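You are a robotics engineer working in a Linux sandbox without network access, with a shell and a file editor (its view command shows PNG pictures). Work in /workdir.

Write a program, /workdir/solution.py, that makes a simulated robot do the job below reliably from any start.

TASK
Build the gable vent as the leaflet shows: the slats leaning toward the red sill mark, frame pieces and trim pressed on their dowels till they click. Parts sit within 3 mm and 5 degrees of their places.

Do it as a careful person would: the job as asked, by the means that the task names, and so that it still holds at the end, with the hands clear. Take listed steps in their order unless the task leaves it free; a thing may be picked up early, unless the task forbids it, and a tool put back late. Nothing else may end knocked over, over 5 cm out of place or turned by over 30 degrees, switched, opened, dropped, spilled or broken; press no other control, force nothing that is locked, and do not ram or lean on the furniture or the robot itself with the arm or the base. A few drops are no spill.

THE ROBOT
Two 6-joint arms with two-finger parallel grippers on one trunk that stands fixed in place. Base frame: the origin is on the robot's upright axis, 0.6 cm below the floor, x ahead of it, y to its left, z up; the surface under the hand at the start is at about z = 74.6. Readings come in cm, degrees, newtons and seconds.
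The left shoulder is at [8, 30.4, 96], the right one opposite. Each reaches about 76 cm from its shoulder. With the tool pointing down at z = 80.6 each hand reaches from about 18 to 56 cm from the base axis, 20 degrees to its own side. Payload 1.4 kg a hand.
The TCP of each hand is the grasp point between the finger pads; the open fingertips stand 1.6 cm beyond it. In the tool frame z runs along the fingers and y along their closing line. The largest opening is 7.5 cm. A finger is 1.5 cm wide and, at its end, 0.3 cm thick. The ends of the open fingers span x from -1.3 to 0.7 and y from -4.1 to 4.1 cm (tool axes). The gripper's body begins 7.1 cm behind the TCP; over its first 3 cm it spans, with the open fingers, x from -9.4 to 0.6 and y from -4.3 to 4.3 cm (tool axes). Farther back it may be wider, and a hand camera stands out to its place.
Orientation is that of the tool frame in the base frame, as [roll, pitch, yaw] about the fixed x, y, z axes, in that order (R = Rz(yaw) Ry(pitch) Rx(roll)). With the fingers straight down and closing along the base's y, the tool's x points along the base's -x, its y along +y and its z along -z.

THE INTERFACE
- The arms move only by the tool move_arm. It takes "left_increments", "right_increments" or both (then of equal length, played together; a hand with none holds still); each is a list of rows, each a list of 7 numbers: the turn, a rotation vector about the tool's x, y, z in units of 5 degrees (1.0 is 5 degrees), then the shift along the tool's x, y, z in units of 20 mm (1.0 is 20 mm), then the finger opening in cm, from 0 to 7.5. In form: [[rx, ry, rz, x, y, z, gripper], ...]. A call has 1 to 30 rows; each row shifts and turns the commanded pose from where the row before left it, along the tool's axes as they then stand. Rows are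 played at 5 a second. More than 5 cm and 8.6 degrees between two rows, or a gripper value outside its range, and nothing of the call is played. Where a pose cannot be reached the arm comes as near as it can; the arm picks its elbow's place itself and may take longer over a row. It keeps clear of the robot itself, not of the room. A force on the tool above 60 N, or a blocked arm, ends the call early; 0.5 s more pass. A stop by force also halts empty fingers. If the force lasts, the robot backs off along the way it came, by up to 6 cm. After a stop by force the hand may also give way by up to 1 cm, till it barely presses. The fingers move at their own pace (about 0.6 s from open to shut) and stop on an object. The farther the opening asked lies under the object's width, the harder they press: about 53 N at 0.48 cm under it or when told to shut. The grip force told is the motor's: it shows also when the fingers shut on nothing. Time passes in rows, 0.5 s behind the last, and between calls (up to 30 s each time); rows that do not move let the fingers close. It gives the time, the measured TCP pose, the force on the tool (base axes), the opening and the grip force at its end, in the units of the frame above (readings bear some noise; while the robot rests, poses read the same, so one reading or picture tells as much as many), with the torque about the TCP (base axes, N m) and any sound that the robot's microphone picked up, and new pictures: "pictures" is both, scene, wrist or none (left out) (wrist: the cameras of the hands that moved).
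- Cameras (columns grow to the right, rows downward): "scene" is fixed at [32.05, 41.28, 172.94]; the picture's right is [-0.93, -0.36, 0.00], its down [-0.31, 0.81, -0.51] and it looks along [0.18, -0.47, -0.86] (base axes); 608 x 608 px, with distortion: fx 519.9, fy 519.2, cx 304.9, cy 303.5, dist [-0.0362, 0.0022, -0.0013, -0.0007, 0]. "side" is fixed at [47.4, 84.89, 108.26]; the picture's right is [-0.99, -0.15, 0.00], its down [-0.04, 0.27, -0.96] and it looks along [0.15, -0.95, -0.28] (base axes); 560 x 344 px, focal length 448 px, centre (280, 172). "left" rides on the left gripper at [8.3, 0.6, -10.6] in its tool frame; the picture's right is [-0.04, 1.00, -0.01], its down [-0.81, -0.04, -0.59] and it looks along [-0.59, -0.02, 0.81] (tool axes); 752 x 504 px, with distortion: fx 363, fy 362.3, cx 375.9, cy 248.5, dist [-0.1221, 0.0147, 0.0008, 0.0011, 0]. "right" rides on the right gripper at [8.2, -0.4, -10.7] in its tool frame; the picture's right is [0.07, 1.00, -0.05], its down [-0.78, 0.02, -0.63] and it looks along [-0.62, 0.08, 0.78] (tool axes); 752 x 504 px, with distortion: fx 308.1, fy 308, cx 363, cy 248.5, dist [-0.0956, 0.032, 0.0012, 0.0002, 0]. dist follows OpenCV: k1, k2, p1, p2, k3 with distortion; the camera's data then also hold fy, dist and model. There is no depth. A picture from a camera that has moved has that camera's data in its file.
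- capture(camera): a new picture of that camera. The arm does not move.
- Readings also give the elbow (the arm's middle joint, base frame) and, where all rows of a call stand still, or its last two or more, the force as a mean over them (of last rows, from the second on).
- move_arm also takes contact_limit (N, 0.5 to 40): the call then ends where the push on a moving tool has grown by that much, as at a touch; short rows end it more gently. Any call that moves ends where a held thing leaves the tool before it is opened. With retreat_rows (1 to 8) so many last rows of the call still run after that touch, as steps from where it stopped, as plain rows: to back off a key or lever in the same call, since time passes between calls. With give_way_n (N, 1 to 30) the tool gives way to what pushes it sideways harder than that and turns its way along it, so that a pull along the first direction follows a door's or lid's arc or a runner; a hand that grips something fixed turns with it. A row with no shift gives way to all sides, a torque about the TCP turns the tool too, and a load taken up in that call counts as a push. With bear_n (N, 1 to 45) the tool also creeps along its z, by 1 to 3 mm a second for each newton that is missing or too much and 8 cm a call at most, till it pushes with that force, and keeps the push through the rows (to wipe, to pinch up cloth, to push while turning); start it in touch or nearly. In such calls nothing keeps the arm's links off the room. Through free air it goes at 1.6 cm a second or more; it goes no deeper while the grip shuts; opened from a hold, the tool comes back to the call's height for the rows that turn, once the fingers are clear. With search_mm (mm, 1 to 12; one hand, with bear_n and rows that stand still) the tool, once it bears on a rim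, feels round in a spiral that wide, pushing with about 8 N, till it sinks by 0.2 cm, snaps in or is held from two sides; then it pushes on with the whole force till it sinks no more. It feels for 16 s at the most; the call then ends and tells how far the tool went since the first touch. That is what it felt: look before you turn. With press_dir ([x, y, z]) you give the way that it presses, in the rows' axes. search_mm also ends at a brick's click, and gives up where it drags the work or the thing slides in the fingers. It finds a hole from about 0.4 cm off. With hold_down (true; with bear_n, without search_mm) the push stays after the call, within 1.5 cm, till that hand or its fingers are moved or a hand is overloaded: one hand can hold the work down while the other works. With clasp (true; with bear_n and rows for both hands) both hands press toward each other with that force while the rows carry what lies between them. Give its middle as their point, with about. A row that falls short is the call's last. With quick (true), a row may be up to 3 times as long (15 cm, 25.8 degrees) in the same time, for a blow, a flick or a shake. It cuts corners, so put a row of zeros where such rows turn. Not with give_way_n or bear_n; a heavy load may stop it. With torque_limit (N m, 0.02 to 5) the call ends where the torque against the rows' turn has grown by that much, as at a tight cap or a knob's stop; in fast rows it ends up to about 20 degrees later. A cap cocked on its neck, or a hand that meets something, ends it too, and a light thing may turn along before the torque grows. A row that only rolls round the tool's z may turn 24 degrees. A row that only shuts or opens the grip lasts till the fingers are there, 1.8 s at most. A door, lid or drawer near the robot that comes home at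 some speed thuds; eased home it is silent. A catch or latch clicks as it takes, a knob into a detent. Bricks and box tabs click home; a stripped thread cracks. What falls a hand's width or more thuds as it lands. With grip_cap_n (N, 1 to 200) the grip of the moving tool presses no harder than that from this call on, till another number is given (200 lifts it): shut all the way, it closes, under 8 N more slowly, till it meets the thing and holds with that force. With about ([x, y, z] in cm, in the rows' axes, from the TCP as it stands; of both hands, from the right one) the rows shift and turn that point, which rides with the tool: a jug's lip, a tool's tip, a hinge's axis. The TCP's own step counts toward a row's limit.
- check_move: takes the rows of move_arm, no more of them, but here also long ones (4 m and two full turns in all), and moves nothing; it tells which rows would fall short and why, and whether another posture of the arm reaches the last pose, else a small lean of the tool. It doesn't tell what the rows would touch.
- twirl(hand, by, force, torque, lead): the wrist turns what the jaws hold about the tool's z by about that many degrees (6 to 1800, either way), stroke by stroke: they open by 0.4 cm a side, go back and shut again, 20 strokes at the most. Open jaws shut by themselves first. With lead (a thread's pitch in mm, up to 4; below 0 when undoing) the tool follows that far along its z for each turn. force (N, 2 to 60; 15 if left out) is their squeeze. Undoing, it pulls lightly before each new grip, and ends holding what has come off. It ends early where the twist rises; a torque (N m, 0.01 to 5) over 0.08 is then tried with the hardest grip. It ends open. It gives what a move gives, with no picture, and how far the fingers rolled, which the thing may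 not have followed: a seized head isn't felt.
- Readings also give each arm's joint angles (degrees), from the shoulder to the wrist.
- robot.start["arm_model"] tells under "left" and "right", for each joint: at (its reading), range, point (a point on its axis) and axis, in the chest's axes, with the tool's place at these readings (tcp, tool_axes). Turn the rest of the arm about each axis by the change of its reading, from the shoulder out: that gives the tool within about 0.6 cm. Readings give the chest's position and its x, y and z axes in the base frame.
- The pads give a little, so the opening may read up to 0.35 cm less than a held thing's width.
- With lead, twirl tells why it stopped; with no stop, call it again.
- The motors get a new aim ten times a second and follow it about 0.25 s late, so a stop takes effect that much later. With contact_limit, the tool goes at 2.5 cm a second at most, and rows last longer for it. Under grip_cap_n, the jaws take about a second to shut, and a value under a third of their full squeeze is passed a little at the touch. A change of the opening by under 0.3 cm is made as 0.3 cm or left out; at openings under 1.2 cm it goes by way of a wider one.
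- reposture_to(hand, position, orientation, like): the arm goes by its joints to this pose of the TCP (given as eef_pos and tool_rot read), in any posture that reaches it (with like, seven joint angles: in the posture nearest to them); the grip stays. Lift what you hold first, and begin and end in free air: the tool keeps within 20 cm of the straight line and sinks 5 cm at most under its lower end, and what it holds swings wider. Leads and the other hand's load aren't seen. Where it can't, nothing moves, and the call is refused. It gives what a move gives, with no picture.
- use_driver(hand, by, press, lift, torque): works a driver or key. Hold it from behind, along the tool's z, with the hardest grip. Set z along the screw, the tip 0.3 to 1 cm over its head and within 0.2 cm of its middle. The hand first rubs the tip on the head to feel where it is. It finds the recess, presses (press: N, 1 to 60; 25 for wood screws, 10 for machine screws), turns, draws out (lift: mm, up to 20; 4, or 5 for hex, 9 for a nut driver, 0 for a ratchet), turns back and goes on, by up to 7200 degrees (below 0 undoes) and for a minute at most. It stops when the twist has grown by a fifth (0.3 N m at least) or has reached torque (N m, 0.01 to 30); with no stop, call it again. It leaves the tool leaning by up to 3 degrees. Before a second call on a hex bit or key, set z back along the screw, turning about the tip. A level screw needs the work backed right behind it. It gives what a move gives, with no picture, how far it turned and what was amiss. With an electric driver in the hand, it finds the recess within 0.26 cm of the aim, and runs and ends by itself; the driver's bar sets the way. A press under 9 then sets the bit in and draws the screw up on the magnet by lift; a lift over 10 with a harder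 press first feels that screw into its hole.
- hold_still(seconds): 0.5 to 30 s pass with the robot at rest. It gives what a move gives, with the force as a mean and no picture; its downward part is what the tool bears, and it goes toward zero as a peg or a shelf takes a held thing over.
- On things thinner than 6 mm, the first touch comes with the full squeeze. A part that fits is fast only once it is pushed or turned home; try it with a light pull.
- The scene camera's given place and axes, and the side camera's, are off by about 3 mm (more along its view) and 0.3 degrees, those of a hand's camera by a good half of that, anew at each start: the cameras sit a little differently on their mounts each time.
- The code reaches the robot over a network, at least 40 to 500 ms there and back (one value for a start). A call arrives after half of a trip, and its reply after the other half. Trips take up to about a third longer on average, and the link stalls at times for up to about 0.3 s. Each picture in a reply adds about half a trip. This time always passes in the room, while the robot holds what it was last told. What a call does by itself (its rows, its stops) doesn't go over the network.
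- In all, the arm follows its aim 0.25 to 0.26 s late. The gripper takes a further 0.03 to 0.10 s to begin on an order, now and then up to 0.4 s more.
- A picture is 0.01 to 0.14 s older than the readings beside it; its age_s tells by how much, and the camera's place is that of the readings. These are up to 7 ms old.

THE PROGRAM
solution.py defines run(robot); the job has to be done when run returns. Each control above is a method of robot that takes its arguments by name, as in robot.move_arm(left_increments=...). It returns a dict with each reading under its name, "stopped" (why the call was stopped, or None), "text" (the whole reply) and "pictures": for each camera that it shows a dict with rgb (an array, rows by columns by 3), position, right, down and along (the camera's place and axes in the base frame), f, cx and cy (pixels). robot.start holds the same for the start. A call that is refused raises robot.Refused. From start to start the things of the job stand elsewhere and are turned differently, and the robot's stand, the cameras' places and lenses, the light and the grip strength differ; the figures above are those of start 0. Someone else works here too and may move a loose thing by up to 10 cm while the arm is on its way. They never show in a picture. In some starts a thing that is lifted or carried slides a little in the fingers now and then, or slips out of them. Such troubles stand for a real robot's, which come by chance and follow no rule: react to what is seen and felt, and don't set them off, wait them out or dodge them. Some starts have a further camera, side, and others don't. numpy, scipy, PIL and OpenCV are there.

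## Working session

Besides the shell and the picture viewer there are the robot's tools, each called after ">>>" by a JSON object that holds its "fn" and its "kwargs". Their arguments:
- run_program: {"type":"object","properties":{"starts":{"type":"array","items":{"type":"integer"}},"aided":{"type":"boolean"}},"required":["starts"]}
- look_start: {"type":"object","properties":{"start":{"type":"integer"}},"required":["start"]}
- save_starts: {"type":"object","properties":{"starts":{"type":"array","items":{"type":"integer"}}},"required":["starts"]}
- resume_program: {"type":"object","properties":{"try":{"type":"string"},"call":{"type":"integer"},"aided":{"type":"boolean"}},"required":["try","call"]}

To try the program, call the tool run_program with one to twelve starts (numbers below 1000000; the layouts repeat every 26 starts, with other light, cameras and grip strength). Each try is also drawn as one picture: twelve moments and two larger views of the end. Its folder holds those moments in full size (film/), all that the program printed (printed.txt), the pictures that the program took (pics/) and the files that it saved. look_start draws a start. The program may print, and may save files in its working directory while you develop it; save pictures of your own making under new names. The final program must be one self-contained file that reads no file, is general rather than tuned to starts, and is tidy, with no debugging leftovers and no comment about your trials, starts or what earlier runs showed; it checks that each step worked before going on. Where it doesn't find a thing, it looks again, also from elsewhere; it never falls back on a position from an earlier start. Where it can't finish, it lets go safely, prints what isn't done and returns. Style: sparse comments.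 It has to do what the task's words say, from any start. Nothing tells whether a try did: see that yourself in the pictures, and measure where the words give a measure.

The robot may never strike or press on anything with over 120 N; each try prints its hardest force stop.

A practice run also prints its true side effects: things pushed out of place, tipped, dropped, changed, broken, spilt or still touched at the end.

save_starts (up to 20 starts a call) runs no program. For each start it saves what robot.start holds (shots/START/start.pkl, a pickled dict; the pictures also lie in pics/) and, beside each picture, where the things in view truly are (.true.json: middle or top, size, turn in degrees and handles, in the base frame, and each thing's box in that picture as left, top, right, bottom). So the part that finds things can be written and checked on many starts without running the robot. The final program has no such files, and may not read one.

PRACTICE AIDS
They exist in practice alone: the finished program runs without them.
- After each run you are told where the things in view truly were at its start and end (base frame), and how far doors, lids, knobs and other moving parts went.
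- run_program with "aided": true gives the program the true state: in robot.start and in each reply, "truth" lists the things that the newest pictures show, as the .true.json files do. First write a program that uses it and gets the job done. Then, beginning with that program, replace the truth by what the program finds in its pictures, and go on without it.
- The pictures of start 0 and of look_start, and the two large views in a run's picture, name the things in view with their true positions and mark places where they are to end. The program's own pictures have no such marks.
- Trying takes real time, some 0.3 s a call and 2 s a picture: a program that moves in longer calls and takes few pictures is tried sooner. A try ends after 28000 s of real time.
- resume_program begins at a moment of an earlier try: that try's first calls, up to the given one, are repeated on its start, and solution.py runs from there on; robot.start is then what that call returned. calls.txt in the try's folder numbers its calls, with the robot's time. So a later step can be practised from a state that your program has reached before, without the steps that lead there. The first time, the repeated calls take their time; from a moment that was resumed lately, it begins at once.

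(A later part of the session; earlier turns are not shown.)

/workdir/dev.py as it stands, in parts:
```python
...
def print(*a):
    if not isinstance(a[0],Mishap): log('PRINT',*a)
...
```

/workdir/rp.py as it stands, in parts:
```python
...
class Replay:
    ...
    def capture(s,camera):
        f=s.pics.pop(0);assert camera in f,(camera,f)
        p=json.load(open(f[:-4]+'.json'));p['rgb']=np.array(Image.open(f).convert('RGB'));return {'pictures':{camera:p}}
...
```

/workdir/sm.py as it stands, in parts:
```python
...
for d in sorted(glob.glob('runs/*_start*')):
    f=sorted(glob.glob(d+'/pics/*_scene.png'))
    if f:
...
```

>>> {"fn": "run_program", "kwargs": {"starts": [702,707,708,715,717,718,721,724,725,727]}}

```text
start 702: the program ran to its end; ended at 1188 s after 763 calls; force stops 0; side effects: none; picture: runs/064_start702/film.png
truly, at the start (base frame, cm): screened back frame middle [58.8, -15.1, 75.6], turned -94.0 degrees; cedar slat middle [32.6, -37.7, 77.9], turned 98.0 degrees; cedar slat middle [36.8, -36.8, 77.9], turned 90.0 degrees; cedar slat middle [40.3, -36.8, 77.9], turned 90.0 degrees; cedar slat middle [43.9, -36.8, 77.9], turned 90.0 degrees; cedar slat middle [47.4, -36.8, 77.9], turned 90.0 degrees; left jamb middle [47.8, 17.9, 78.2], turned 84.0 degrees; right jamb middle [51.5, 8.0, 78.2], turned -102.0 degrees; frame rail middle [51.9, -36.8, 78.2], turned -99.0 degrees; frame rail middle [58.8, -35.8, 78.2], turned 82.0 degrees; long trim middle [55.6, 30.6, 76.1], turned -91.0 degrees; long trim middle [49.3, 24.3, 76.1], turned 82.0 degrees; short trim middle [34.7, -50.7, 76.1], turned 12.0 degrees; short trim middle [61.3, -52.7, 76.1], turned 104.0 degrees; jamb board middle [48.6, 20.4, 76.9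], turned -97.0 degrees; slat board middle [46.1, -41.3, 76.9], turned -90.0 degrees
truly, at the end (base frame, cm): screened back frame middle [43.3, -8.9, 75.6], turned -95.0 degrees; cedar slat middle [51.3, -9.5, 77.9], turned -95.0 degrees; cedar slat middle [47.3, -9.2, 77.9], turned -95.0 degrees; cedar slat middle [43.3, -8.8, 77.9], turned -95.0 degrees; cedar slat middle [39.3, -8.5, 77.9], turned -95.0 degrees; cedar slat middle [35.3, -8.2, 77.9], turned 85.0 degrees; left jamb middle [43.9, -0.9, 78.5], turned -95.0 degrees; right jamb middle [42.6, -16.9, 78.5], turned -95.0 degrees; frame rail middle [54.9, -9.8, 78.5], turned 85.0 degrees; frame rail middle [31.6, -8.0, 78.5], turned 85.0 degrees; long trim middle [43.9, -0.6, 81.1], turned -95.0 degrees; long trim middle [42.6, -17.2, 81.1], turned 86.0 degrees; short trim middle [54.9, -9.8, 81.1], turned -95.0 degrees; short trim middle [31.6, -8.0, 81.1], turned -95.0 degrees; slat board middle [46.1, -41.3, 76.9], turned -90.0 degrees
things have moved near the right jamb
The vent is built.

start 707: the program ran to its end; ended at 1257 s after 761 calls; force stops 0; side effects: none; picture: runs/064_start707/film.png
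truly, at the start (base frame, cm): screened back frame middle [59.4, -7.3, 75.7], turned -79.0 degrees; cedar slat middle [37.6, -29.0, 78.1], turned 73.0 degrees; cedar slat middle [41.1, -30.0, 78.1], turned 73.0 degrees; cedar slat middle [44.6, -31.1, 78.1], turned 73.0 degrees; cedar slat middle [48.1, -32.1, 78.1], turned 73.0 degrees; cedar slat middle [51.6, -33.2, 78.1], turned 73.0 degrees; left jamb middle [50.6, 13.8, 78.4], turned 88.0 degrees; right jamb middle [47.6, 21.2, 78.4], turned -103.0 degrees; frame rail middle [55.0, -33.0, 78.4], turned 73.0 degrees; frame rail middle [65.4, -26.3, 76.2], turned -146.0 degrees; long trim middle [51.9, 34.9, 76.3], turned 75.0 degrees; long trim middle [50.4, 28.8, 76.3], turned 80.0 degrees; short trim middle [43.2, -47.8, 76.3], turned 148.0 degrees; short trim middle [56.1, -49.3, 76.3], turned -49.0 degrees; jamb board middle [50.3, 25.3, 77.0], turned -100.0 degrees; slat board middle [49.0, -37.2, 77.0], turned -107.0 degrees
truly, at the end (base frame, cm): screened back frame middle [44.5, -6.9, 75.7], turned -94.0 degrees; cedar slat middle [52.8, -7.3, 78.1], turned 86.0 degrees; cedar slat middle [48.7, -7.0, 78.1], turned 86.0 degrees; cedar slat middle [44.5, -6.9, 78.1], turned 86.0 degrees; cedar slat middle [40.4, -6.5, 78.1], turned 86.0 degrees; cedar slat middle [36.3, -6.2, 78.1], turned -94.0 degrees; left jamb middle [45.1, 1.4, 78.7], turned -94.0 degrees; right jamb middle [44.0, -15.1, 78.7], turned -94.0 degrees; frame rail middle [56.5, -7.7, 78.7], turned 86.0 degrees; frame rail middle [32.5, -6.0, 78.7], turned 86.0 degrees; long trim middle [44.0, -15.4, 81.4], turned 86.0 degrees; long trim middle [45.1, 1.7, 81.4], turned 86.0 degrees; short trim middle [56.5, -7.7, 81.4], turned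 -94.0 degrees; short trim middle [32.5, -6.0, 81.4], turned 86.0 degrees; slat board middle [49.0, -37.2, 77.0], turned -107.0 degrees; jamb board middle [50.3, 25.3, 77.0], turned -100.0 degrees
The vent is built.

start 708: the program ran to its end; ended at 1790 s after 1030 calls; force stops 1, the hardest at 60 N; side effects: none; picture: runs/064_start708/film.png
truly, at the start (base frame, cm): screened back frame middle [53.4, 0.6, 75.9], turned 95.0 degrees; cedar slat middle [35.4, -26.5, 78.3], turned 97.0 degrees; cedar slat middle [39.1, -26.0, 78.3], turned 97.0 degrees; cedar slat middle [42.9, -25.5, 78.3], turned 97.0 degrees; cedar slat middle [46.6, -25.1, 78.3], turned 97.0 degrees; cedar slat middle [50.4, -24.6, 78.3], turned 97.0 degrees; left jamb middle [42.7, 18.1, 78.7], turned -93.0 degrees; right jamb middle [43.2, 23.5, 78.7], turned -85.0 degrees; frame rail middle [54.6, -25.4, 78.7], turned -81.0 degrees; frame rail middle [58.2, -23.2, 78.7], turned 104.0 degrees; long trim middle [42.5, 40.4, 76.5], turned 94.0 degrees; long trim middle [42.3, 32.0, 76.5], turned -87.0 degrees; short trim middle [51.8, -41.5, 76.5], turned -20.0 degrees; short trim middle [66.8, -34.9, 76.4], turned -7.0 degrees; jamb board middle [43.8, 29.7, 77.2], turned -86.0 degrees; slat board middle [49.6, -29.5, 77.2], turned -83.0 degrees
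truly, at the end (base frame, cm): screened back frame middle [38.7, 1.5, 75.9], turned 95.0 degrees; cedar slat middle [30.1, 0.7, 78.4], turned 95.0 degrees; cedar slat middle [34.4, 1.1, 78.4], turned 95.0 degrees; cedar slat middle [38.7, 1.5, 78.4], turned -85.0 degrees; cedar slat middle [42.9, 1.8, 78.4], turned 95.0 degrees; cedar slat middle [47.2, 2.2, 78.4], turned 95.0 degrees; left jamb middle [39.5, -7.1, 79.0], turned 95.0 degrees; right jamb middle [37.9, 10.0, 79.0], turned 95.0 degrees; frame rail middle [26.3, 0.3, 79.0], turned -85.0 degrees; frame rail middle [51.1, 2.6, 79.0], turned -85.0 degrees; long trim middle [37.9, 10.3, 81.7], turned 95.0 degrees; long trim middle [39.5, -7.4, 81.7], turned -85.0 degrees; short trim middle [26.3, 0.3, 81.7], turned 95.0 degrees; short trim middle [51.1, 2.6, 81.7], turned 95.0 degrees; jamb board middle [43.8, 29.7, 77.2], turned -86.0 degrees
the right arm was stopped: stopped in row 5 (right hand): the force on the tool passed its limit at 60 N (the readings are from after the stop); the commanded pose is now the measured one
the long trim isn't where it should be
The vent is built.

start 715: the program ran to its end; ended at 1394 s after 762 calls; force stops 0; side effects: none; picture: runs/064_start715/film.png
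truly, at the start (base frame, cm): screened back frame middle [56.6, -13.7, 74.9], turned -96.0 degrees; cedar slat middle [28.1, -32.2, 77.3], turned 83.0 degrees; cedar slat middle [31.7, -32.6, 77.3], turned 83.0 degrees; cedar slat middle [35.3, -33.1, 77.3], turned 82.0 degrees; cedar slat middle [38.9, -33.5, 77.3], turned 83.0 degrees; cedar slat middle [42.5, -34.0, 77.3], turned 83.0 degrees; left jamb middle [41.9, 8.6, 77.6], turned -119.0 degrees; right jamb middle [47.4, 15.4, 77.6], turned 79.0 degrees; frame rail middle [48.6, -34.2, 77.6], turned 85.0 degrees; frame rail middle [52.7, -36.7, 77.6], turned 78.0 degrees; long trim middle [55.0, 32.8, 75.5], turned 86.0 degrees; long trim middle [46.6, 23.2, 75.5], turned -114.0 degrees; short trim middle [30.8, -49.7, 75.5], turned -88.0 degrees; short trim middle [48.1, -51.2, 75.5], turned 81.0 degrees; slat board middle [40.6, -38.4, 76.2], turned -97.0 degrees; jamb board middle [48.0, 20.6, 76.2], turned -95.0 degrees
truly, at the end (base frame, cm): screened back frame middle [42.3, -10.7, 74.9], turned -103.0 degrees; cedar slat middle [50.3, -12.7, 77.3], turned -103.0 degrees; cedar slat middle [46.3, -11.6, 77.3], turned 77.0 degrees; cedar slat middle [42.3, -10.6, 77.3], turned 77.0 degrees; cedar slat middle [38.3, -9.8, 77.3], turned -103.0 degrees; cedar slat middle [34.3, -8.9, 77.3], turned -103.0 degrees; left jamb middle [44.2, -2.7, 77.9], turned -103.0 degrees; right jamb middle [40.4, -18.7, 77.9], turned -103.0 degrees; frame rail middle [53.9, -13.5, 77.9], turned -103.0 degrees; frame rail middle [30.7, -7.9, 77.9], turned -104.0 degrees; long trim middle [40.3, -19.0, 80.5], turned 77.0 degrees; long trim middle [44.3, -2.5, 80.5], turned -104.0 degrees; short trim middle [53.9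, -13.5, 80.5], turned -103.0 degrees; short trim middle [30.7, -7.9, 80.5], turned 76.0 degrees; slat board middle [40.6, -38.4, 76.2], turned -97.0 degrees
the long trim slipped out of the fingers
The vent is built.

start 717: the simulator could not run this start; take another

start 718: the program ran to its end; ended at 1348 s after 857 calls; force stops 0; side effects: none; picture: runs/064_start718/film.png
truly, at the start (base frame, cm): screened back frame middle [51.4, -11.8, 74.4], turned -110.0 degrees; cedar slat middle [28.1, -33.5, 76.8], turned 78.0 degrees; cedar slat middle [31.7, -34.3, 76.8], turned 78.0 degrees; cedar slat middle [34.7, -37.6, 76.8], turned 80.0 degrees; cedar slat middle [39.0, -35.9, 76.8], turned 78.0 degrees; cedar slat middle [42.7, -36.7, 76.8], turned 78.0 degrees; left jamb middle [43.8, 17.1, 77.2], turned 89.0 degrees; right jamb middle [46.4, 11.2, 77.2], turned -91.0 degrees; frame rail middle [47.1, -39.6, 77.2], turned 66.0 degrees; frame rail middle [66.2, -38.2, 74.3], turned -87.0 degrees; long trim middle [46.3, 32.5, 75.0], turned 80.0 degrees; long trim middle [45.2, 24.2, 75.0], turned -99.0 degrees; short trim middle [31.0, -49.6, 75.0], turned 1.0 degrees; short trim middle [54.2, -54.5, 74.9], turned -38.0 degrees; slat board middle [40.3, -41.0, 75.8], turned -102.0 degrees; jamb board middle [44.9, 22.0, 75.8], turned -100.0 degrees
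truly, at the end (base frame, cm): screened back frame middle [43.8, -10.5, 74.4], turned -103.0 degrees; cedar slat middle [43.8, -10.5, 76.9], turned 77.0 degrees; cedar slat middle [35.6, -8.5, 76.9], turned 77.0 degrees; cedar slat middle [39.7, -9.5, 76.9], turned -103.0 degrees; cedar slat middle [47.9, -11.5, 76.9], turned 77.0 degrees; cedar slat middle [52.0, -12.4, 76.9], turned 77.0 degrees; left jamb middle [45.7, -2.3, 77.5], turned -103.0 degrees; right jamb middle [41.9, -18.7, 77.5], turned -103.0 degrees; frame rail middle [55.7, -13.3, 77.5], turned -103.0 degrees; frame rail middle [31.8, -7.7, 77.5], turned -103.0 degrees; long trim middle [45.8, -2.0, 80.2], turned 77.0 degrees; long trim middle [41.8, -19.0, 80.2], turned -103.0 degrees; short trim middle [55.7, -13.3, 80.2], turned -103.0 degrees; short trim middle [31.8, -7.7, 80.2], turned 77.0 degrees; slat board middle [40.3, -41.0, 75.8], turned -102.0 degrees; jamb board middle [44.9, 22.0, 75.8], turned -100.0 degrees
no grasp on a rail
The vent is built.

start 721: the program ran to its end; ended at 1470 s after 763 calls; force stops 0; side effects: none; picture: runs/064_start721/film.png
truly, at the start (base frame, cm): screened back frame middle [50.5, -4.0, 75.0], turned -107.0 degrees; cedar slat middle [25.1, -27.9, 77.3], turned 85.0 degrees; cedar slat middle [28.7, -28.2, 77.3], turned 85.0 degrees; cedar slat middle [31.7, -29.5, 77.3], turned 92.0 degrees; cedar slat middle [36.0, -28.9, 77.3], turned 85.0 degrees; cedar slat middle [39.6, -29.2, 77.3], turned 85.0 degrees; left jamb middle [48.4, 22.6, 77.6], turned 93.0 degrees; right jamb middle [49.5, 16.5, 77.6], turned 91.0 degrees; frame rail middle [45.6, -28.1, 77.6], turned -96.0 degrees; frame rail middle [54.8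, -30.2, 76.8], turned 84.0 degrees; long trim middle [49.4, 38.9, 75.5], turned -96.0 degrees; long trim middle [47.2, 33.5, 75.5], turned -97.0 degrees; short trim middle [32.7, -49.5, 75.2], turned -95.0 degrees; short trim middle [51.1, -45.2, 75.5], turned 171.0 degrees; slat board middle [37.9, -33.7, 76.2], turned -95.0 degrees; jamb board middle [48.1, 28.0, 76.2], turned -90.0 degrees
truly, at the end (base frame, cm): screened back frame middle [40.6, -3.5, 75.0], turned -114.0 degrees; cedar slat middle [40.6, -3.5, 77.3], turned 66.0 degrees; cedar slat middle [33.0, -0.2, 77.3], turned 66.0 degrees; cedar slat middle [36.8, -1.9, 77.3], turned -114.0 degrees; cedar slat middle [44.4, -5.2, 77.3], turned 66.0 degrees; cedar slat middle [48.2, -6.7, 77.3], turned 66.0 degrees; left jamb middle [43.9, 4.1, 77.9], turned -114.0 degrees; right jamb middle [37.3, -11.0, 77.9], turned -114.0 degrees; frame rail middle [51.6, -8.3, 77.9], turned -114.0 degrees; frame rail middle [29.6, 1.4, 77.9], turned 66.0 degrees; long trim middle [37.2, -11.3, 80.6], turned -114.0 degrees; long trim middle [44.0, 4.4, 80.6], turned -114.0 degrees; short trim middle [51.6, -8.3, 80.6], turned 66.0 degrees; short trim middle [29.6, 1.4, 80.6], turned -114.0 degrees; slat board middle [37.8, -33.7, 76.3], turned -95.0 degrees; jamb board middle [48.1, 28.0, 76.3], turned -90.0 degrees
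The vent is built.

start 724: the program ran to its end; ended at 1395 s after 890 calls; force stops 0; side effects: none; picture: runs/064_start724/film.png
truly, at the start (base frame, cm): screened back frame middle [53.9, -1.0, 75.3], turned -91.0 degrees; cedar slat middle [26.9, -27.1, 77.7], turned 87.0 degrees; cedar slat middle [30.7, -27.3, 77.7], turned 87.0 degrees; cedar slat middle [34.4, -27.5, 77.7], turned 87.0 degrees; cedar slat middle [38.1, -27.7, 77.7], turned 87.0 degrees; cedar slat middle [41.9, -28.0, 77.7], turned 87.0 degrees; left jamb middle [46.1, 23.4, 78.1], turned 84.0 degrees; right jamb middle [44.7, 17.8, 78.1], turned 83.0 degrees; frame rail middle [46.4, -28.9, 78.1], turned 97.0 degrees; frame rail middle [55.4, -23.0, 76.1], turned -145.0 degrees; long trim middle [42.9, 39.8, 75.9], turned 80.0 degrees; long trim middle [46.1, 29.8, 75.9], turned 85.0 degrees; short trim middle [30.1, -40.8, 75.9], turned -22.0 degrees; short trim middle [57.6, -39.0, 75.5], turned -99.0 degrees; slat board middle [40.2, -32.6, 76.7], turned -93.0 degrees; jamb board middle [46.5, 27.9, 76.7], turned -97.0 degrees
truly, at the end (base frame, cm): screened back frame middle [42.6, -2.4, 75.3], turned -112.0 degrees; cedar slat middle [50.4, -5.7, 77.8], turned 68.0 degrees; cedar slat middle [46.5, -3.9, 77.8], turned 68.0 degrees; cedar slat middle [42.6, -2.4, 77.8], turned 68.0 degrees; cedar slat middle [38.7, -0.8, 77.8], turned 68.0 degrees; cedar slat middle [34.7, 0.8, 77.8], turned -112.0 degrees; left jamb middle [45.8, 5.4, 78.4], turned -112.0 degrees; right jamb middle [39.3, -10.2, 78.4], turned -112.0 degrees; frame rail middle [53.9, -7.1, 78.4], turned -112.0 degrees; frame rail middle [31.2, 2.3, 78.4], turned 67.0 degrees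; long trim middle [39.2, -10.5, 81.1], turned 68.0 degrees; long trim middle [45.9, 5.7, 81.1], turned 68.0 degrees; short trim middle [53.9, -7.1, 81.1], turned 68.0 degrees; short trim middle [31.2, 2.3, 81.1], turned -112.0 degrees; slat board middle [40.0, -32.6, 76.7], turned -93.0 degrees
the rail slipped out of the fingers
The vent is built.

start 725: the program ran to its end; ended at 1299 s after 763 calls; force stops 0; side effects: none; picture: runs/064_start725/film.png
truly, at the start (base frame, cm): screened back frame middle [55.9, -9.0, 74.7], turned -89.0 degrees; cedar slat middle [31.8, -34.0, 77.1], turned 85.0 degrees; cedar slat middle [35.5, -34.4, 77.1], turned 85.0 degrees; cedar slat middle [39.2, -34.7, 77.1], turned 85.0 degrees; cedar slat middle [42.9, -35.1, 77.1], turned 85.0 degrees; cedar slat middle [46.6, -35.4, 77.1], turned 85.0 degrees; left jamb middle [42.2, 19.6, 77.5], turned -103.0 degrees; right jamb middle [47.8, 13.5, 77.5], turned 74.0 degrees; frame rail middle [51.3, -30.3, 77.5], turned 79.0 degrees; frame rail middle [56.7, -37.1, 75.5], turned -93.0 degrees; long trim middle [49.5, 36.9, 75.3], turned 84.0 degrees; long trim middle [49.3, 28.6, 75.3], turned -95.0 degrees; short trim middle [30.9, -51.4, 75.3], turned -89.0 degrees; short trim middle [51.2, -53.3, 75.3], turned -47.0 degrees; slat board middle [44.8, -39.9, 76.1], turned -95.0 degrees; jamb board middle [48.5, 24.0, 76.1], turned -98.0 degrees
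truly, at the end (base frame, cm): screened back frame middle [44.0, -8.2, 74.7], turned -96.0 degrees; cedar slat middle [52.4, -9.0, 77.1], turned 84.0 degrees; cedar slat middle [48.2, -8.6, 77.1], turned -96.0 degrees; cedar slat middle [44.0, -8.3, 77.1], turned -96.0 degrees; cedar slat middle [39.8, -7.8, 77.2], turned 84.0 degrees; cedar slat middle [35.6, -7.4, 77.1], turned -96.0 degrees; left jamb middle [44.8, 0.1, 77.8], turned -96.0 degrees; right jamb middle [43.2, -16.6, 77.8], turned -96.0 degrees; frame rail middle [56.2, -9.4, 77.8], turned 84.0 degrees; frame rail middle [31.8, -7.1, 77.8], turned -95.0 degrees; long trim middle [43.2, -16.9, 80.5], turned 84.0 degrees; long trim middle [44.8, 0.4, 80.5], turned -96.0 degrees; short trim middle [56.2, -9.4, 80.5], turned -96.0 degrees; short trim middle [31.8, -7.1, 80.5], turned 85.0 degrees; slat board middle [44.7, -39.9, 76.1], turned -95.0 degrees
The vent is built.

start 727: the program ran to its end; ended at 1334 s after 772 calls; force stops 0; side effects: none; picture: runs/064_start727/film.png
truly, at the start (base frame, cm): screened back frame middle [52.2, -3.2, 74.7], turned -99.0 degrees; cedar slat middle [22.6, -31.4, 77.0], turned 90.0 degrees; cedar slat middle [26.3, -31.4, 77.0], turned 90.0 degrees; cedar slat middle [29.9, -31.4, 77.0], turned 90.0 degrees; cedar slat middle [33.5, -31.3, 77.0], turned 90.0 degrees; cedar slat middle [37.2, -31.3, 77.0], turned 90.0 degrees; left jamb middle [41.0, 25.0, 77.4], turned 97.0 degrees; right jamb middle [43.5, 13.7, 77.1], turned -78.0 degrees; frame rail middle [41.5, -33.1, 77.4], turned 78.0 degrees; frame rail middle [53.9, -25.2, 75.2], turned 33.0 degrees; long trim middle [39.9, 39.9, 75.2], turned 94.0 degrees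; long trim middle [39.6, 31.9, 75.2], turned 93.0 degrees; short trim middle [29.0, -48.5, 75.2], turned -41.0 degrees; short trim middle [54.3, -45.9, 74.9], turned 46.0 degrees; jamb board middle [39.6, 29.5, 76.0], turned -95.0 degrees; slat board middle [35.9, -35.9, 76.0], turned -90.0 degrees
truly, at the end (base frame, cm): screened back frame middle [42.5, -6.2, 74.7], turned -99.0 degrees; cedar slat middle [34.4, -4.9, 77.0], turned -99.0 degrees; cedar slat middle [38.4, -5.6, 77.0], turned 81.0 degrees; cedar slat middle [42.5, -6.1, 77.0], turned -99.0 degrees; cedar slat middle [46.6, -6.7, 77.0], turned -99.0 degrees; cedar slat middle [50.7, -7.4, 77.0], turned -99.0 degrees; left jamb middle [43.8, 2.0, 77.7], turned -99.0 degrees; right jamb middle [41.2, -14.3, 77.7], turned -99.0 degrees; frame rail middle [54.4, -8.0, 77.7], turned -99.0 degrees; frame rail middle [30.7, -4.4, 77.7], turned 81.0 degrees; long trim middle [43.8, 2.2, 80.3], turned 81.0 degrees; long trim middle [41.2, -14.6, 80.3], turned 81.0 degrees; short trim middle [54.4, -8.0, 80.3], turned -99.0 degrees; short trim middle [30.7, -4.4, 80.3], turned -99.0 degrees; slat board middle [35.7, -35.9, 76.0], turned -90.0 degrees; jamb board middle [39.6, 29.5, 76.0], turned -95.0 degrees
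The vent is built.
```

>>> {"fn": "run_program", "kwargs": {"starts": [743]}}

```text
start 743: the program ran to its end; ended at 1395 s after 819 calls; force stops 0; side effects: none; picture: runs/065_start743/film.png
truly, at the start (base frame, cm): screened back frame middle [61.4, -8.8, 75.8], turned 179.0 degrees; cedar slat middle [41.0, -36.1, 78.2], turned 92.0 degrees; cedar slat middle [44.8, -36.0, 78.2], turned 92.0 degrees; cedar slat middle [48.5, -35.9, 78.2], turned 92.0 degrees; cedar slat middle [52.2, -37.7, 78.2], turned 91.0 degrees; cedar slat middle [55.9, -35.7, 78.2], turned 92.0 degrees; left jamb middle [49.4, 12.5, 78.6], turned -89.0 degrees; right jamb middle [50.1, 20.4, 78.6], turned 96.0 degrees; frame rail middle [61.4, -33.9, 78.6], turned 102.0 degrees; frame rail middle [75.5, -27.4, 76.2], turned -178.0 degrees; long trim middle [58.7, 37.5, 76.4], turned -68.0 degrees; long trim middle [47.1, 27.2, 76.4], turned -93.0 degrees; short trim middle [48.1, -49.9, 76.4], turned 179.0 degrees; short trim middle [71.5, -49.1, 76.3], turned 162.0 degrees; jamb board middle [51.5, 24.8, 77.2], turned -90.0 degrees; slat board middle [54.6, -40.5, 77.2], turned -89.0 degrees
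truly, at the end (base frame, cm): screened back frame middle [43.2, -9.8, 75.8], turned 179.0 degrees; cedar slat middle [43.0, -18.3, 78.2], turned 179.0 degrees; cedar slat middle [43.2, -14.1, 78.2], turned 179.0 degrees; cedar slat middle [43.3, -9.8, 78.2], turned 179.0 degrees; cedar slat middle [43.3, -5.6, 78.2], turned 179.0 degrees; cedar slat middle [43.4, -1.4, 78.2], turned 179.0 degrees; left jamb middle [51.6, -10.0, 78.9], turned 179.0 degrees; right jamb middle [34.8, -9.7, 78.9], turned 179.0 degrees; frame rail middle [43.0, -22.1, 78.9], turned -1.0 degrees; frame rail middle [43.4, 2.4, 78.9], turned 179.0 degrees; long trim middle [34.5, -9.7, 81.6], turned 179.0 degrees; long trim middle [51.9, -10.0, 81.6], turned 179.0 degrees; short trim middle [43.0, -22.1, 81.6], turned 179.0 degrees; short trim middle [43.4, 2.4, 81.6], turned -1.0 degrees; slat board middle [54.6, -40.5, 77.2], turned -89.0 degrees; jamb board middle [51.6, 24.9, 77.2], turned -90.0 degrees
the right jamb doesn't come free
The vent is built.
```

```bash
cd /workdir; grep -v "move_arm$\|capture$\|hold_still$" runs/064_start708/calls.txt | head; awk '{printf "%s", substr($4,1,1); if($1%100==0) print " "$1" "$2}' runs/064_start708/calls.txt; echo; ls runs/064_start708/pics/*scene.png | sed 's/.*pics.//;s/_scene.png//' | sort -n | tr '\n' ' '
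```

```text
mmhchcmhcmmhcmmhcmhcmhcmhcmmhcmhcmhcmhcmmhccmmmmmmhccmhccmmmmmmmmmmmmhcchccmmhccmhccmmmmmmmhccmmmhcc 100 210.9
mmhccmmmmmmmmmmmhccmmhccmmmhcmmmmmmhccmhccmmmmmmmmmhccmmhccmhccmmmmmmmmmmhccmmmhccmmhccmmmmmmmhccmmh 200 366.8
ccmmhcmmmmmmhccmmhccmmmmmmmmhccmmhccmmhccmmmmhccmmmmmmmmmmmhccmmhccmmhcmmmmmmmhccmmhccmmmmmmmmmmhcmm 300 531.7
hcmhcmmhcmhcmmhccmmmmmmmmmhccmhcmmmmmmmmmhccmmhccmmmmmmmmhccmmmhccmmhccmmmmmhccmmmmmmmmmmmmhccmmhccm 400 712.4
mhcmmmmmmhccmhccmmmmhccmmhccmmhccmmmmhccmmhccmmmmmmmmmmhccmmhcchccmmhccmmmmhccmmhccmmhccmmmmmmhccmmh 500 879.7
cchccmmmhccmmmmhccmmmhccmmhccmmmmmmmhccmmhcchccmmhcmhcmhcmhcmhcmmhcmhcmhcmhcmmhccmmmmmmmmmhccmhcmmmm 600 1080.2
mmmmmmmhccmhccmmmmmhccmhccmhccmmmmmmmmhccmmhccmmhccmmmmhccmmmhccmmmmmmhccmmhcchccmmhccmmmmmmmmmhccmh 700 1260.0
ccmhccmmmmmmmmmmhccmmhccmmhccmmmmmmmhccmmhccmmmmmmhccmmhcchccmmhccmhcmhcmhcmmhcmhcmmmhccmmmmmmmhccmh 800 1450.9
ccmmmmmhccmmhccmmhccmmmhccmmhccmmhcmmmmmmhccmmhccmmmmmmmhccmmhccmmmmhccmmmmmmhccmmhccmmhcmmmmmhccmmh 900 1598.5
ccmmmmmmhccmmhccmmmhccmmmmmhccmmmmmmhccmmhccmmmhcmmmmmhccmmhccmmmmmmmhccmhccmhccmmmmmmmmhccmmhccmmhc 1000 1746.2
cmmmmhccmmhccmmhcmmmmmhccmhchc
000 005 007 055 065 070 087 090 096 112 166 179 184 202 249 260 318 330 351 363 384 395 453 460 509 516 550 557 591 622 634 655 663 667 682 728 740 744 761 808 811 830 840 844 852 891 901 944 953 1004 1014 1018 1033 1070 1072 
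```

View /workdir/runs/064_start708/film.png

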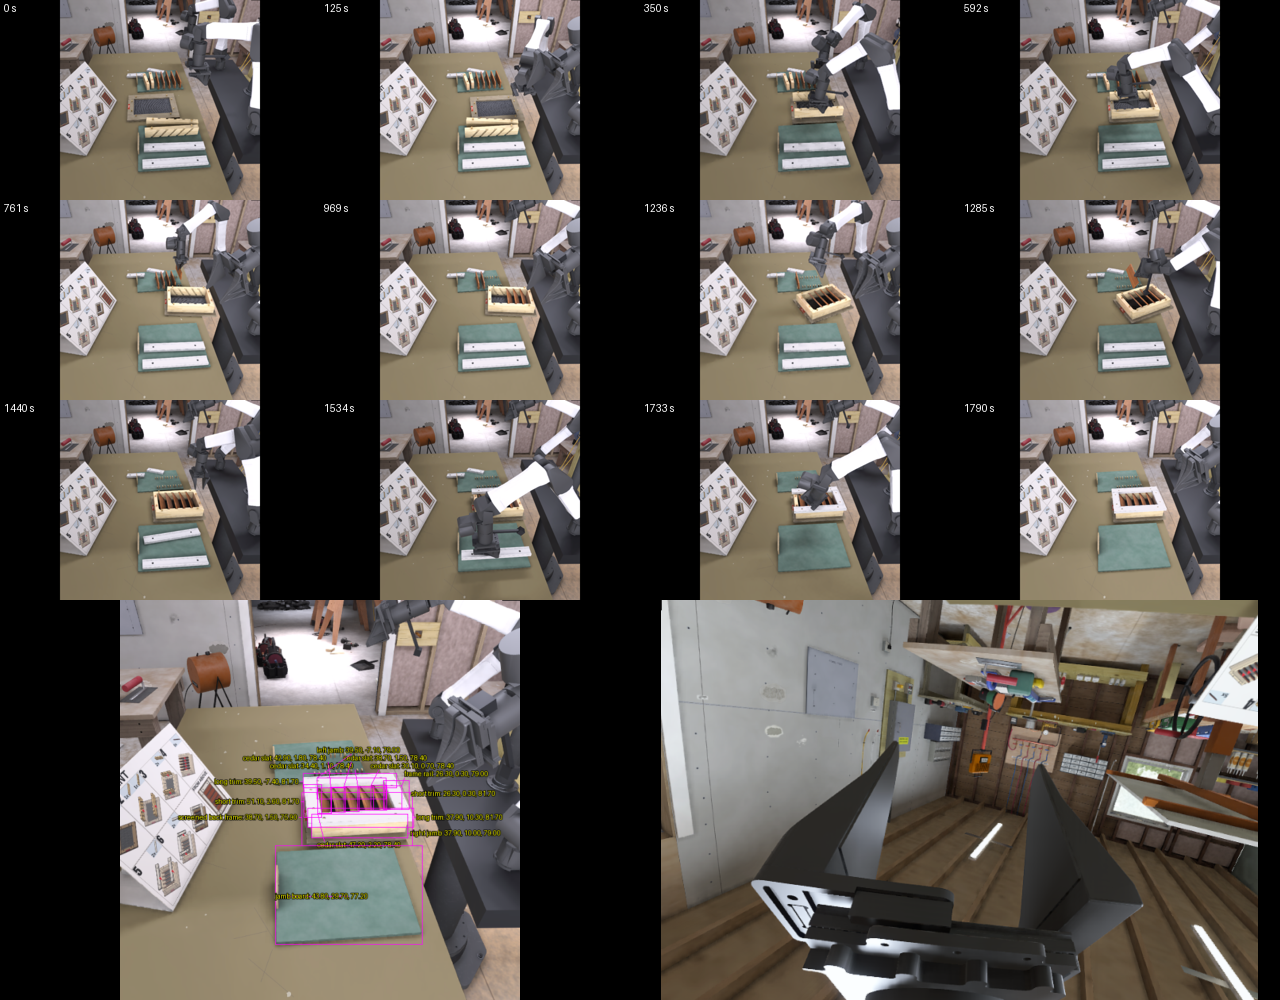

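```bash
cd /workdir && sed -n '274,326p' runs/064_start708/calls.txt | awk '{printf "%s:%s:%s ", $1,$2,substr($4,1,1)} END{print ""}'; ./pv 064 708 4 0.52 lrs:312-365
```

```text
274:474.8:m 275:476.2:m 276:477.7:m 277:479.9:m 278:482.1:m 279:483.3:h 280:483.4:c 281:483.6:c 282:493.2:m 283:499.5:m 284:500.6:h 285:500.7:c 286:501.1:c 287:503.2:m 288:504.6:m 289:506.0:m 290:507.4:m 291:509.7:m 292:511.3:m 293:513.2:m 294:514.2:m 295:516.3:m 296:522.5:m 297:523.6:h 298:523.7:c 299:530.8:m 300:531.7:m 301:532.8:h 302:533.0:c 303:536.4:m 304:537.5:h 305:537.6:c 306:544.4:m 307:549.7:m 308:550.8:h 309:550.9:c 310:554.0:m 311:555.1:h 312:555.2:c 313:559.5:m 314:591.0:m 315:592.1:h 316:592.2:c 317:592.4:c 318:594.3:m 319:595.3:m 320:596.4:m 321:598.4:m 322:599.4:m 323:600.7:m 324:603.7:m 325:604.9:m 326:607.6:m 
12 (948, 1564, 3)
```

View /workdir/v/m.png

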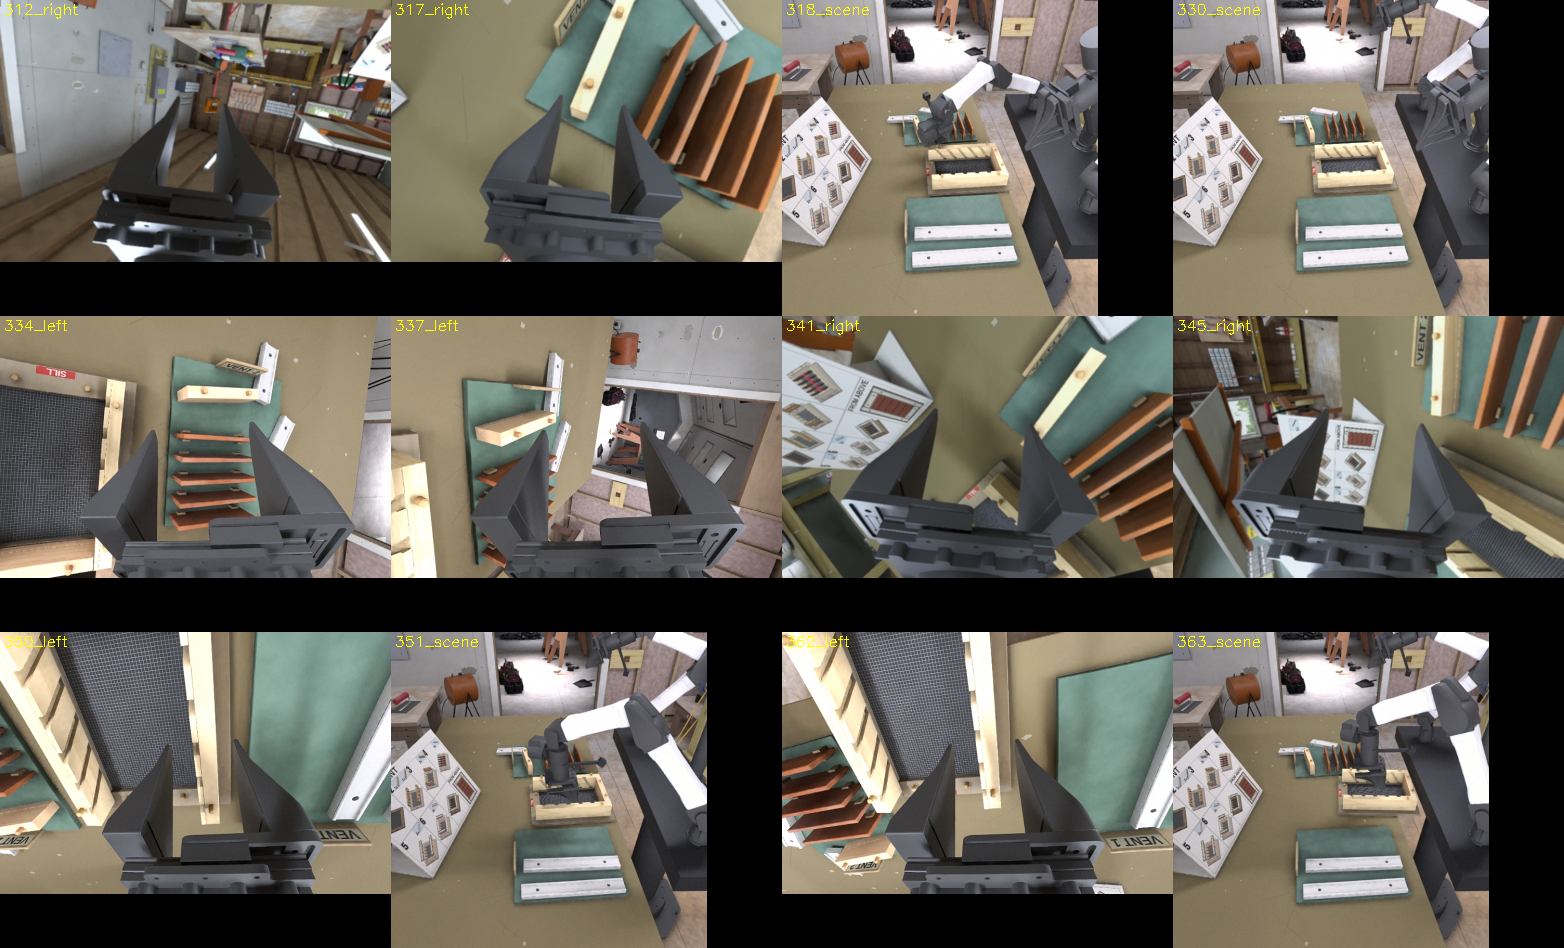

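```bash
cd /workdir && cmp solution.py final_064.txt && cat > solution.py <<'E'
def run(robot):
    print({k: v for k, v in robot.start.items() if k.startswith("right") or k == "stopped"})
    for cam in ("scene", "right"):
        robot.capture(camera=cam)
E
```

```text
(no output)
```

>>> {"fn": "resume_program", "kwargs": {"try": "064_start708", "call": 292}}

```text
start 708: the program ran to its end; ended at 512 s after 2 calls; force stops 0; side effects: gv jamb left is still touched; picture: runs/066_start708/film.png
truly, at the start (base frame, cm): screened back frame middle [53.4, 0.6, 75.9], turned 95.0 degrees; cedar slat middle [35.4, -26.5, 78.3], turned 97.0 degrees; cedar slat middle [39.1, -26.0, 78.3], turned 97.0 degrees; cedar slat middle [42.9, -25.5, 78.3], turned 97.0 degrees; cedar slat middle [46.6, -25.1, 78.3], turned 97.0 degrees; cedar slat middle [50.4, -24.6, 78.3], turned 97.0 degrees; left jamb middle [42.7, 18.1, 78.7], turned -93.0 degrees; right jamb middle [43.2, 23.5, 78.7], turned -85.0 degrees; frame rail middle [54.6, -25.4, 78.7], turned -81.0 degrees; frame rail middle [58.2, -23.2, 78.7], turned 104.0 degrees; long trim middle [42.5, 40.4, 76.5], turned 94.0 degrees; long trim middle [42.3, 32.0, 76.5], turned -87.0 degrees; short trim middle [51.8, -41.5, 76.5], turned -20.0 degrees; short trim middle [66.8, -34.9, 76.4], turned -7.0 degrees; jamb board middle [43.8, 29.7, 77.2], turned -86.0 degrees; slat board middle [49.6, -29.5, 77.2], turned -83.0 degrees
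truly, at the end (base frame, cm): screened back frame middle [40.6, 1.6, 75.9], turned 95.0 degrees; cedar slat middle [35.4, -26.5, 78.3], turned 97.0 degrees; cedar slat middle [39.1, -26.0, 78.3], turned 97.0 degrees; cedar slat middle [42.9, -25.5, 78.3], turned 97.0 degrees; cedar slat middle [46.6, -25.1, 78.3], turned 97.0 degrees; cedar slat middle [50.4, -24.6, 78.3], turned 97.0 degrees; left jamb middle [41.3, -6.9, 79.0], turned 95.0 degrees; right jamb middle [39.9, 10.1, 79.0], turned 94.0 degrees; frame rail middle [28.2, 0.6, 79.0], turned -85.0 degrees; frame rail middle [58.2, -23.2, 78.7], turned 104.0 degrees; long trim middle [42.5, 40.4, 76.5], turned 94.0 degrees; long trim middle [42.3, 32.0, 76.5], turned -87.0 degrees; short trim middle [51.8, -41.5, 76.5], turned -20.0 degrees; short trim middle [66.8, -34.9, 76.4], turned -7.0 degrees; slat board middle [49.6, -29.5, 77.2], turned -83.0 degrees; jamb board middle [43.8, 29.7, 77.2], turned -86.0 degrees
{'stopped': None, 'right_eef_pos': [57.76, -17.41, 83.64], 'right_tool_rot': [-177.6, -48.2, -62.8], 'right_contact_force': [-4.8, 4.7, 20.5], 'right_wrist_torque': [2.42, 1.42, 0.28], 'right_width': 4.8, 'right_gripper_force': 0.0, 'right_joint angles': [30.4, 69.7, 0.0, 48.6, 61.7, 138.2, -87.9], 'right_elbow': [29.1, -16.49, 105.21], "right joints allow a turn about the tool's z of": [40.0, -30.0]}
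```

```bash
cd /workdir && cp final_064.txt solution.py && md5sum solution.py && ls runs/066_start708/pics | tail -6 && ./pv 066 708 2 1.3 lrs:0-2000
```

```text
02a81ac6b4946da5670d922f846ceef8  solution.py
331_scene.json
331_scene.png
332_right.json
332_right.png
2 (790, 1956, 3)
```

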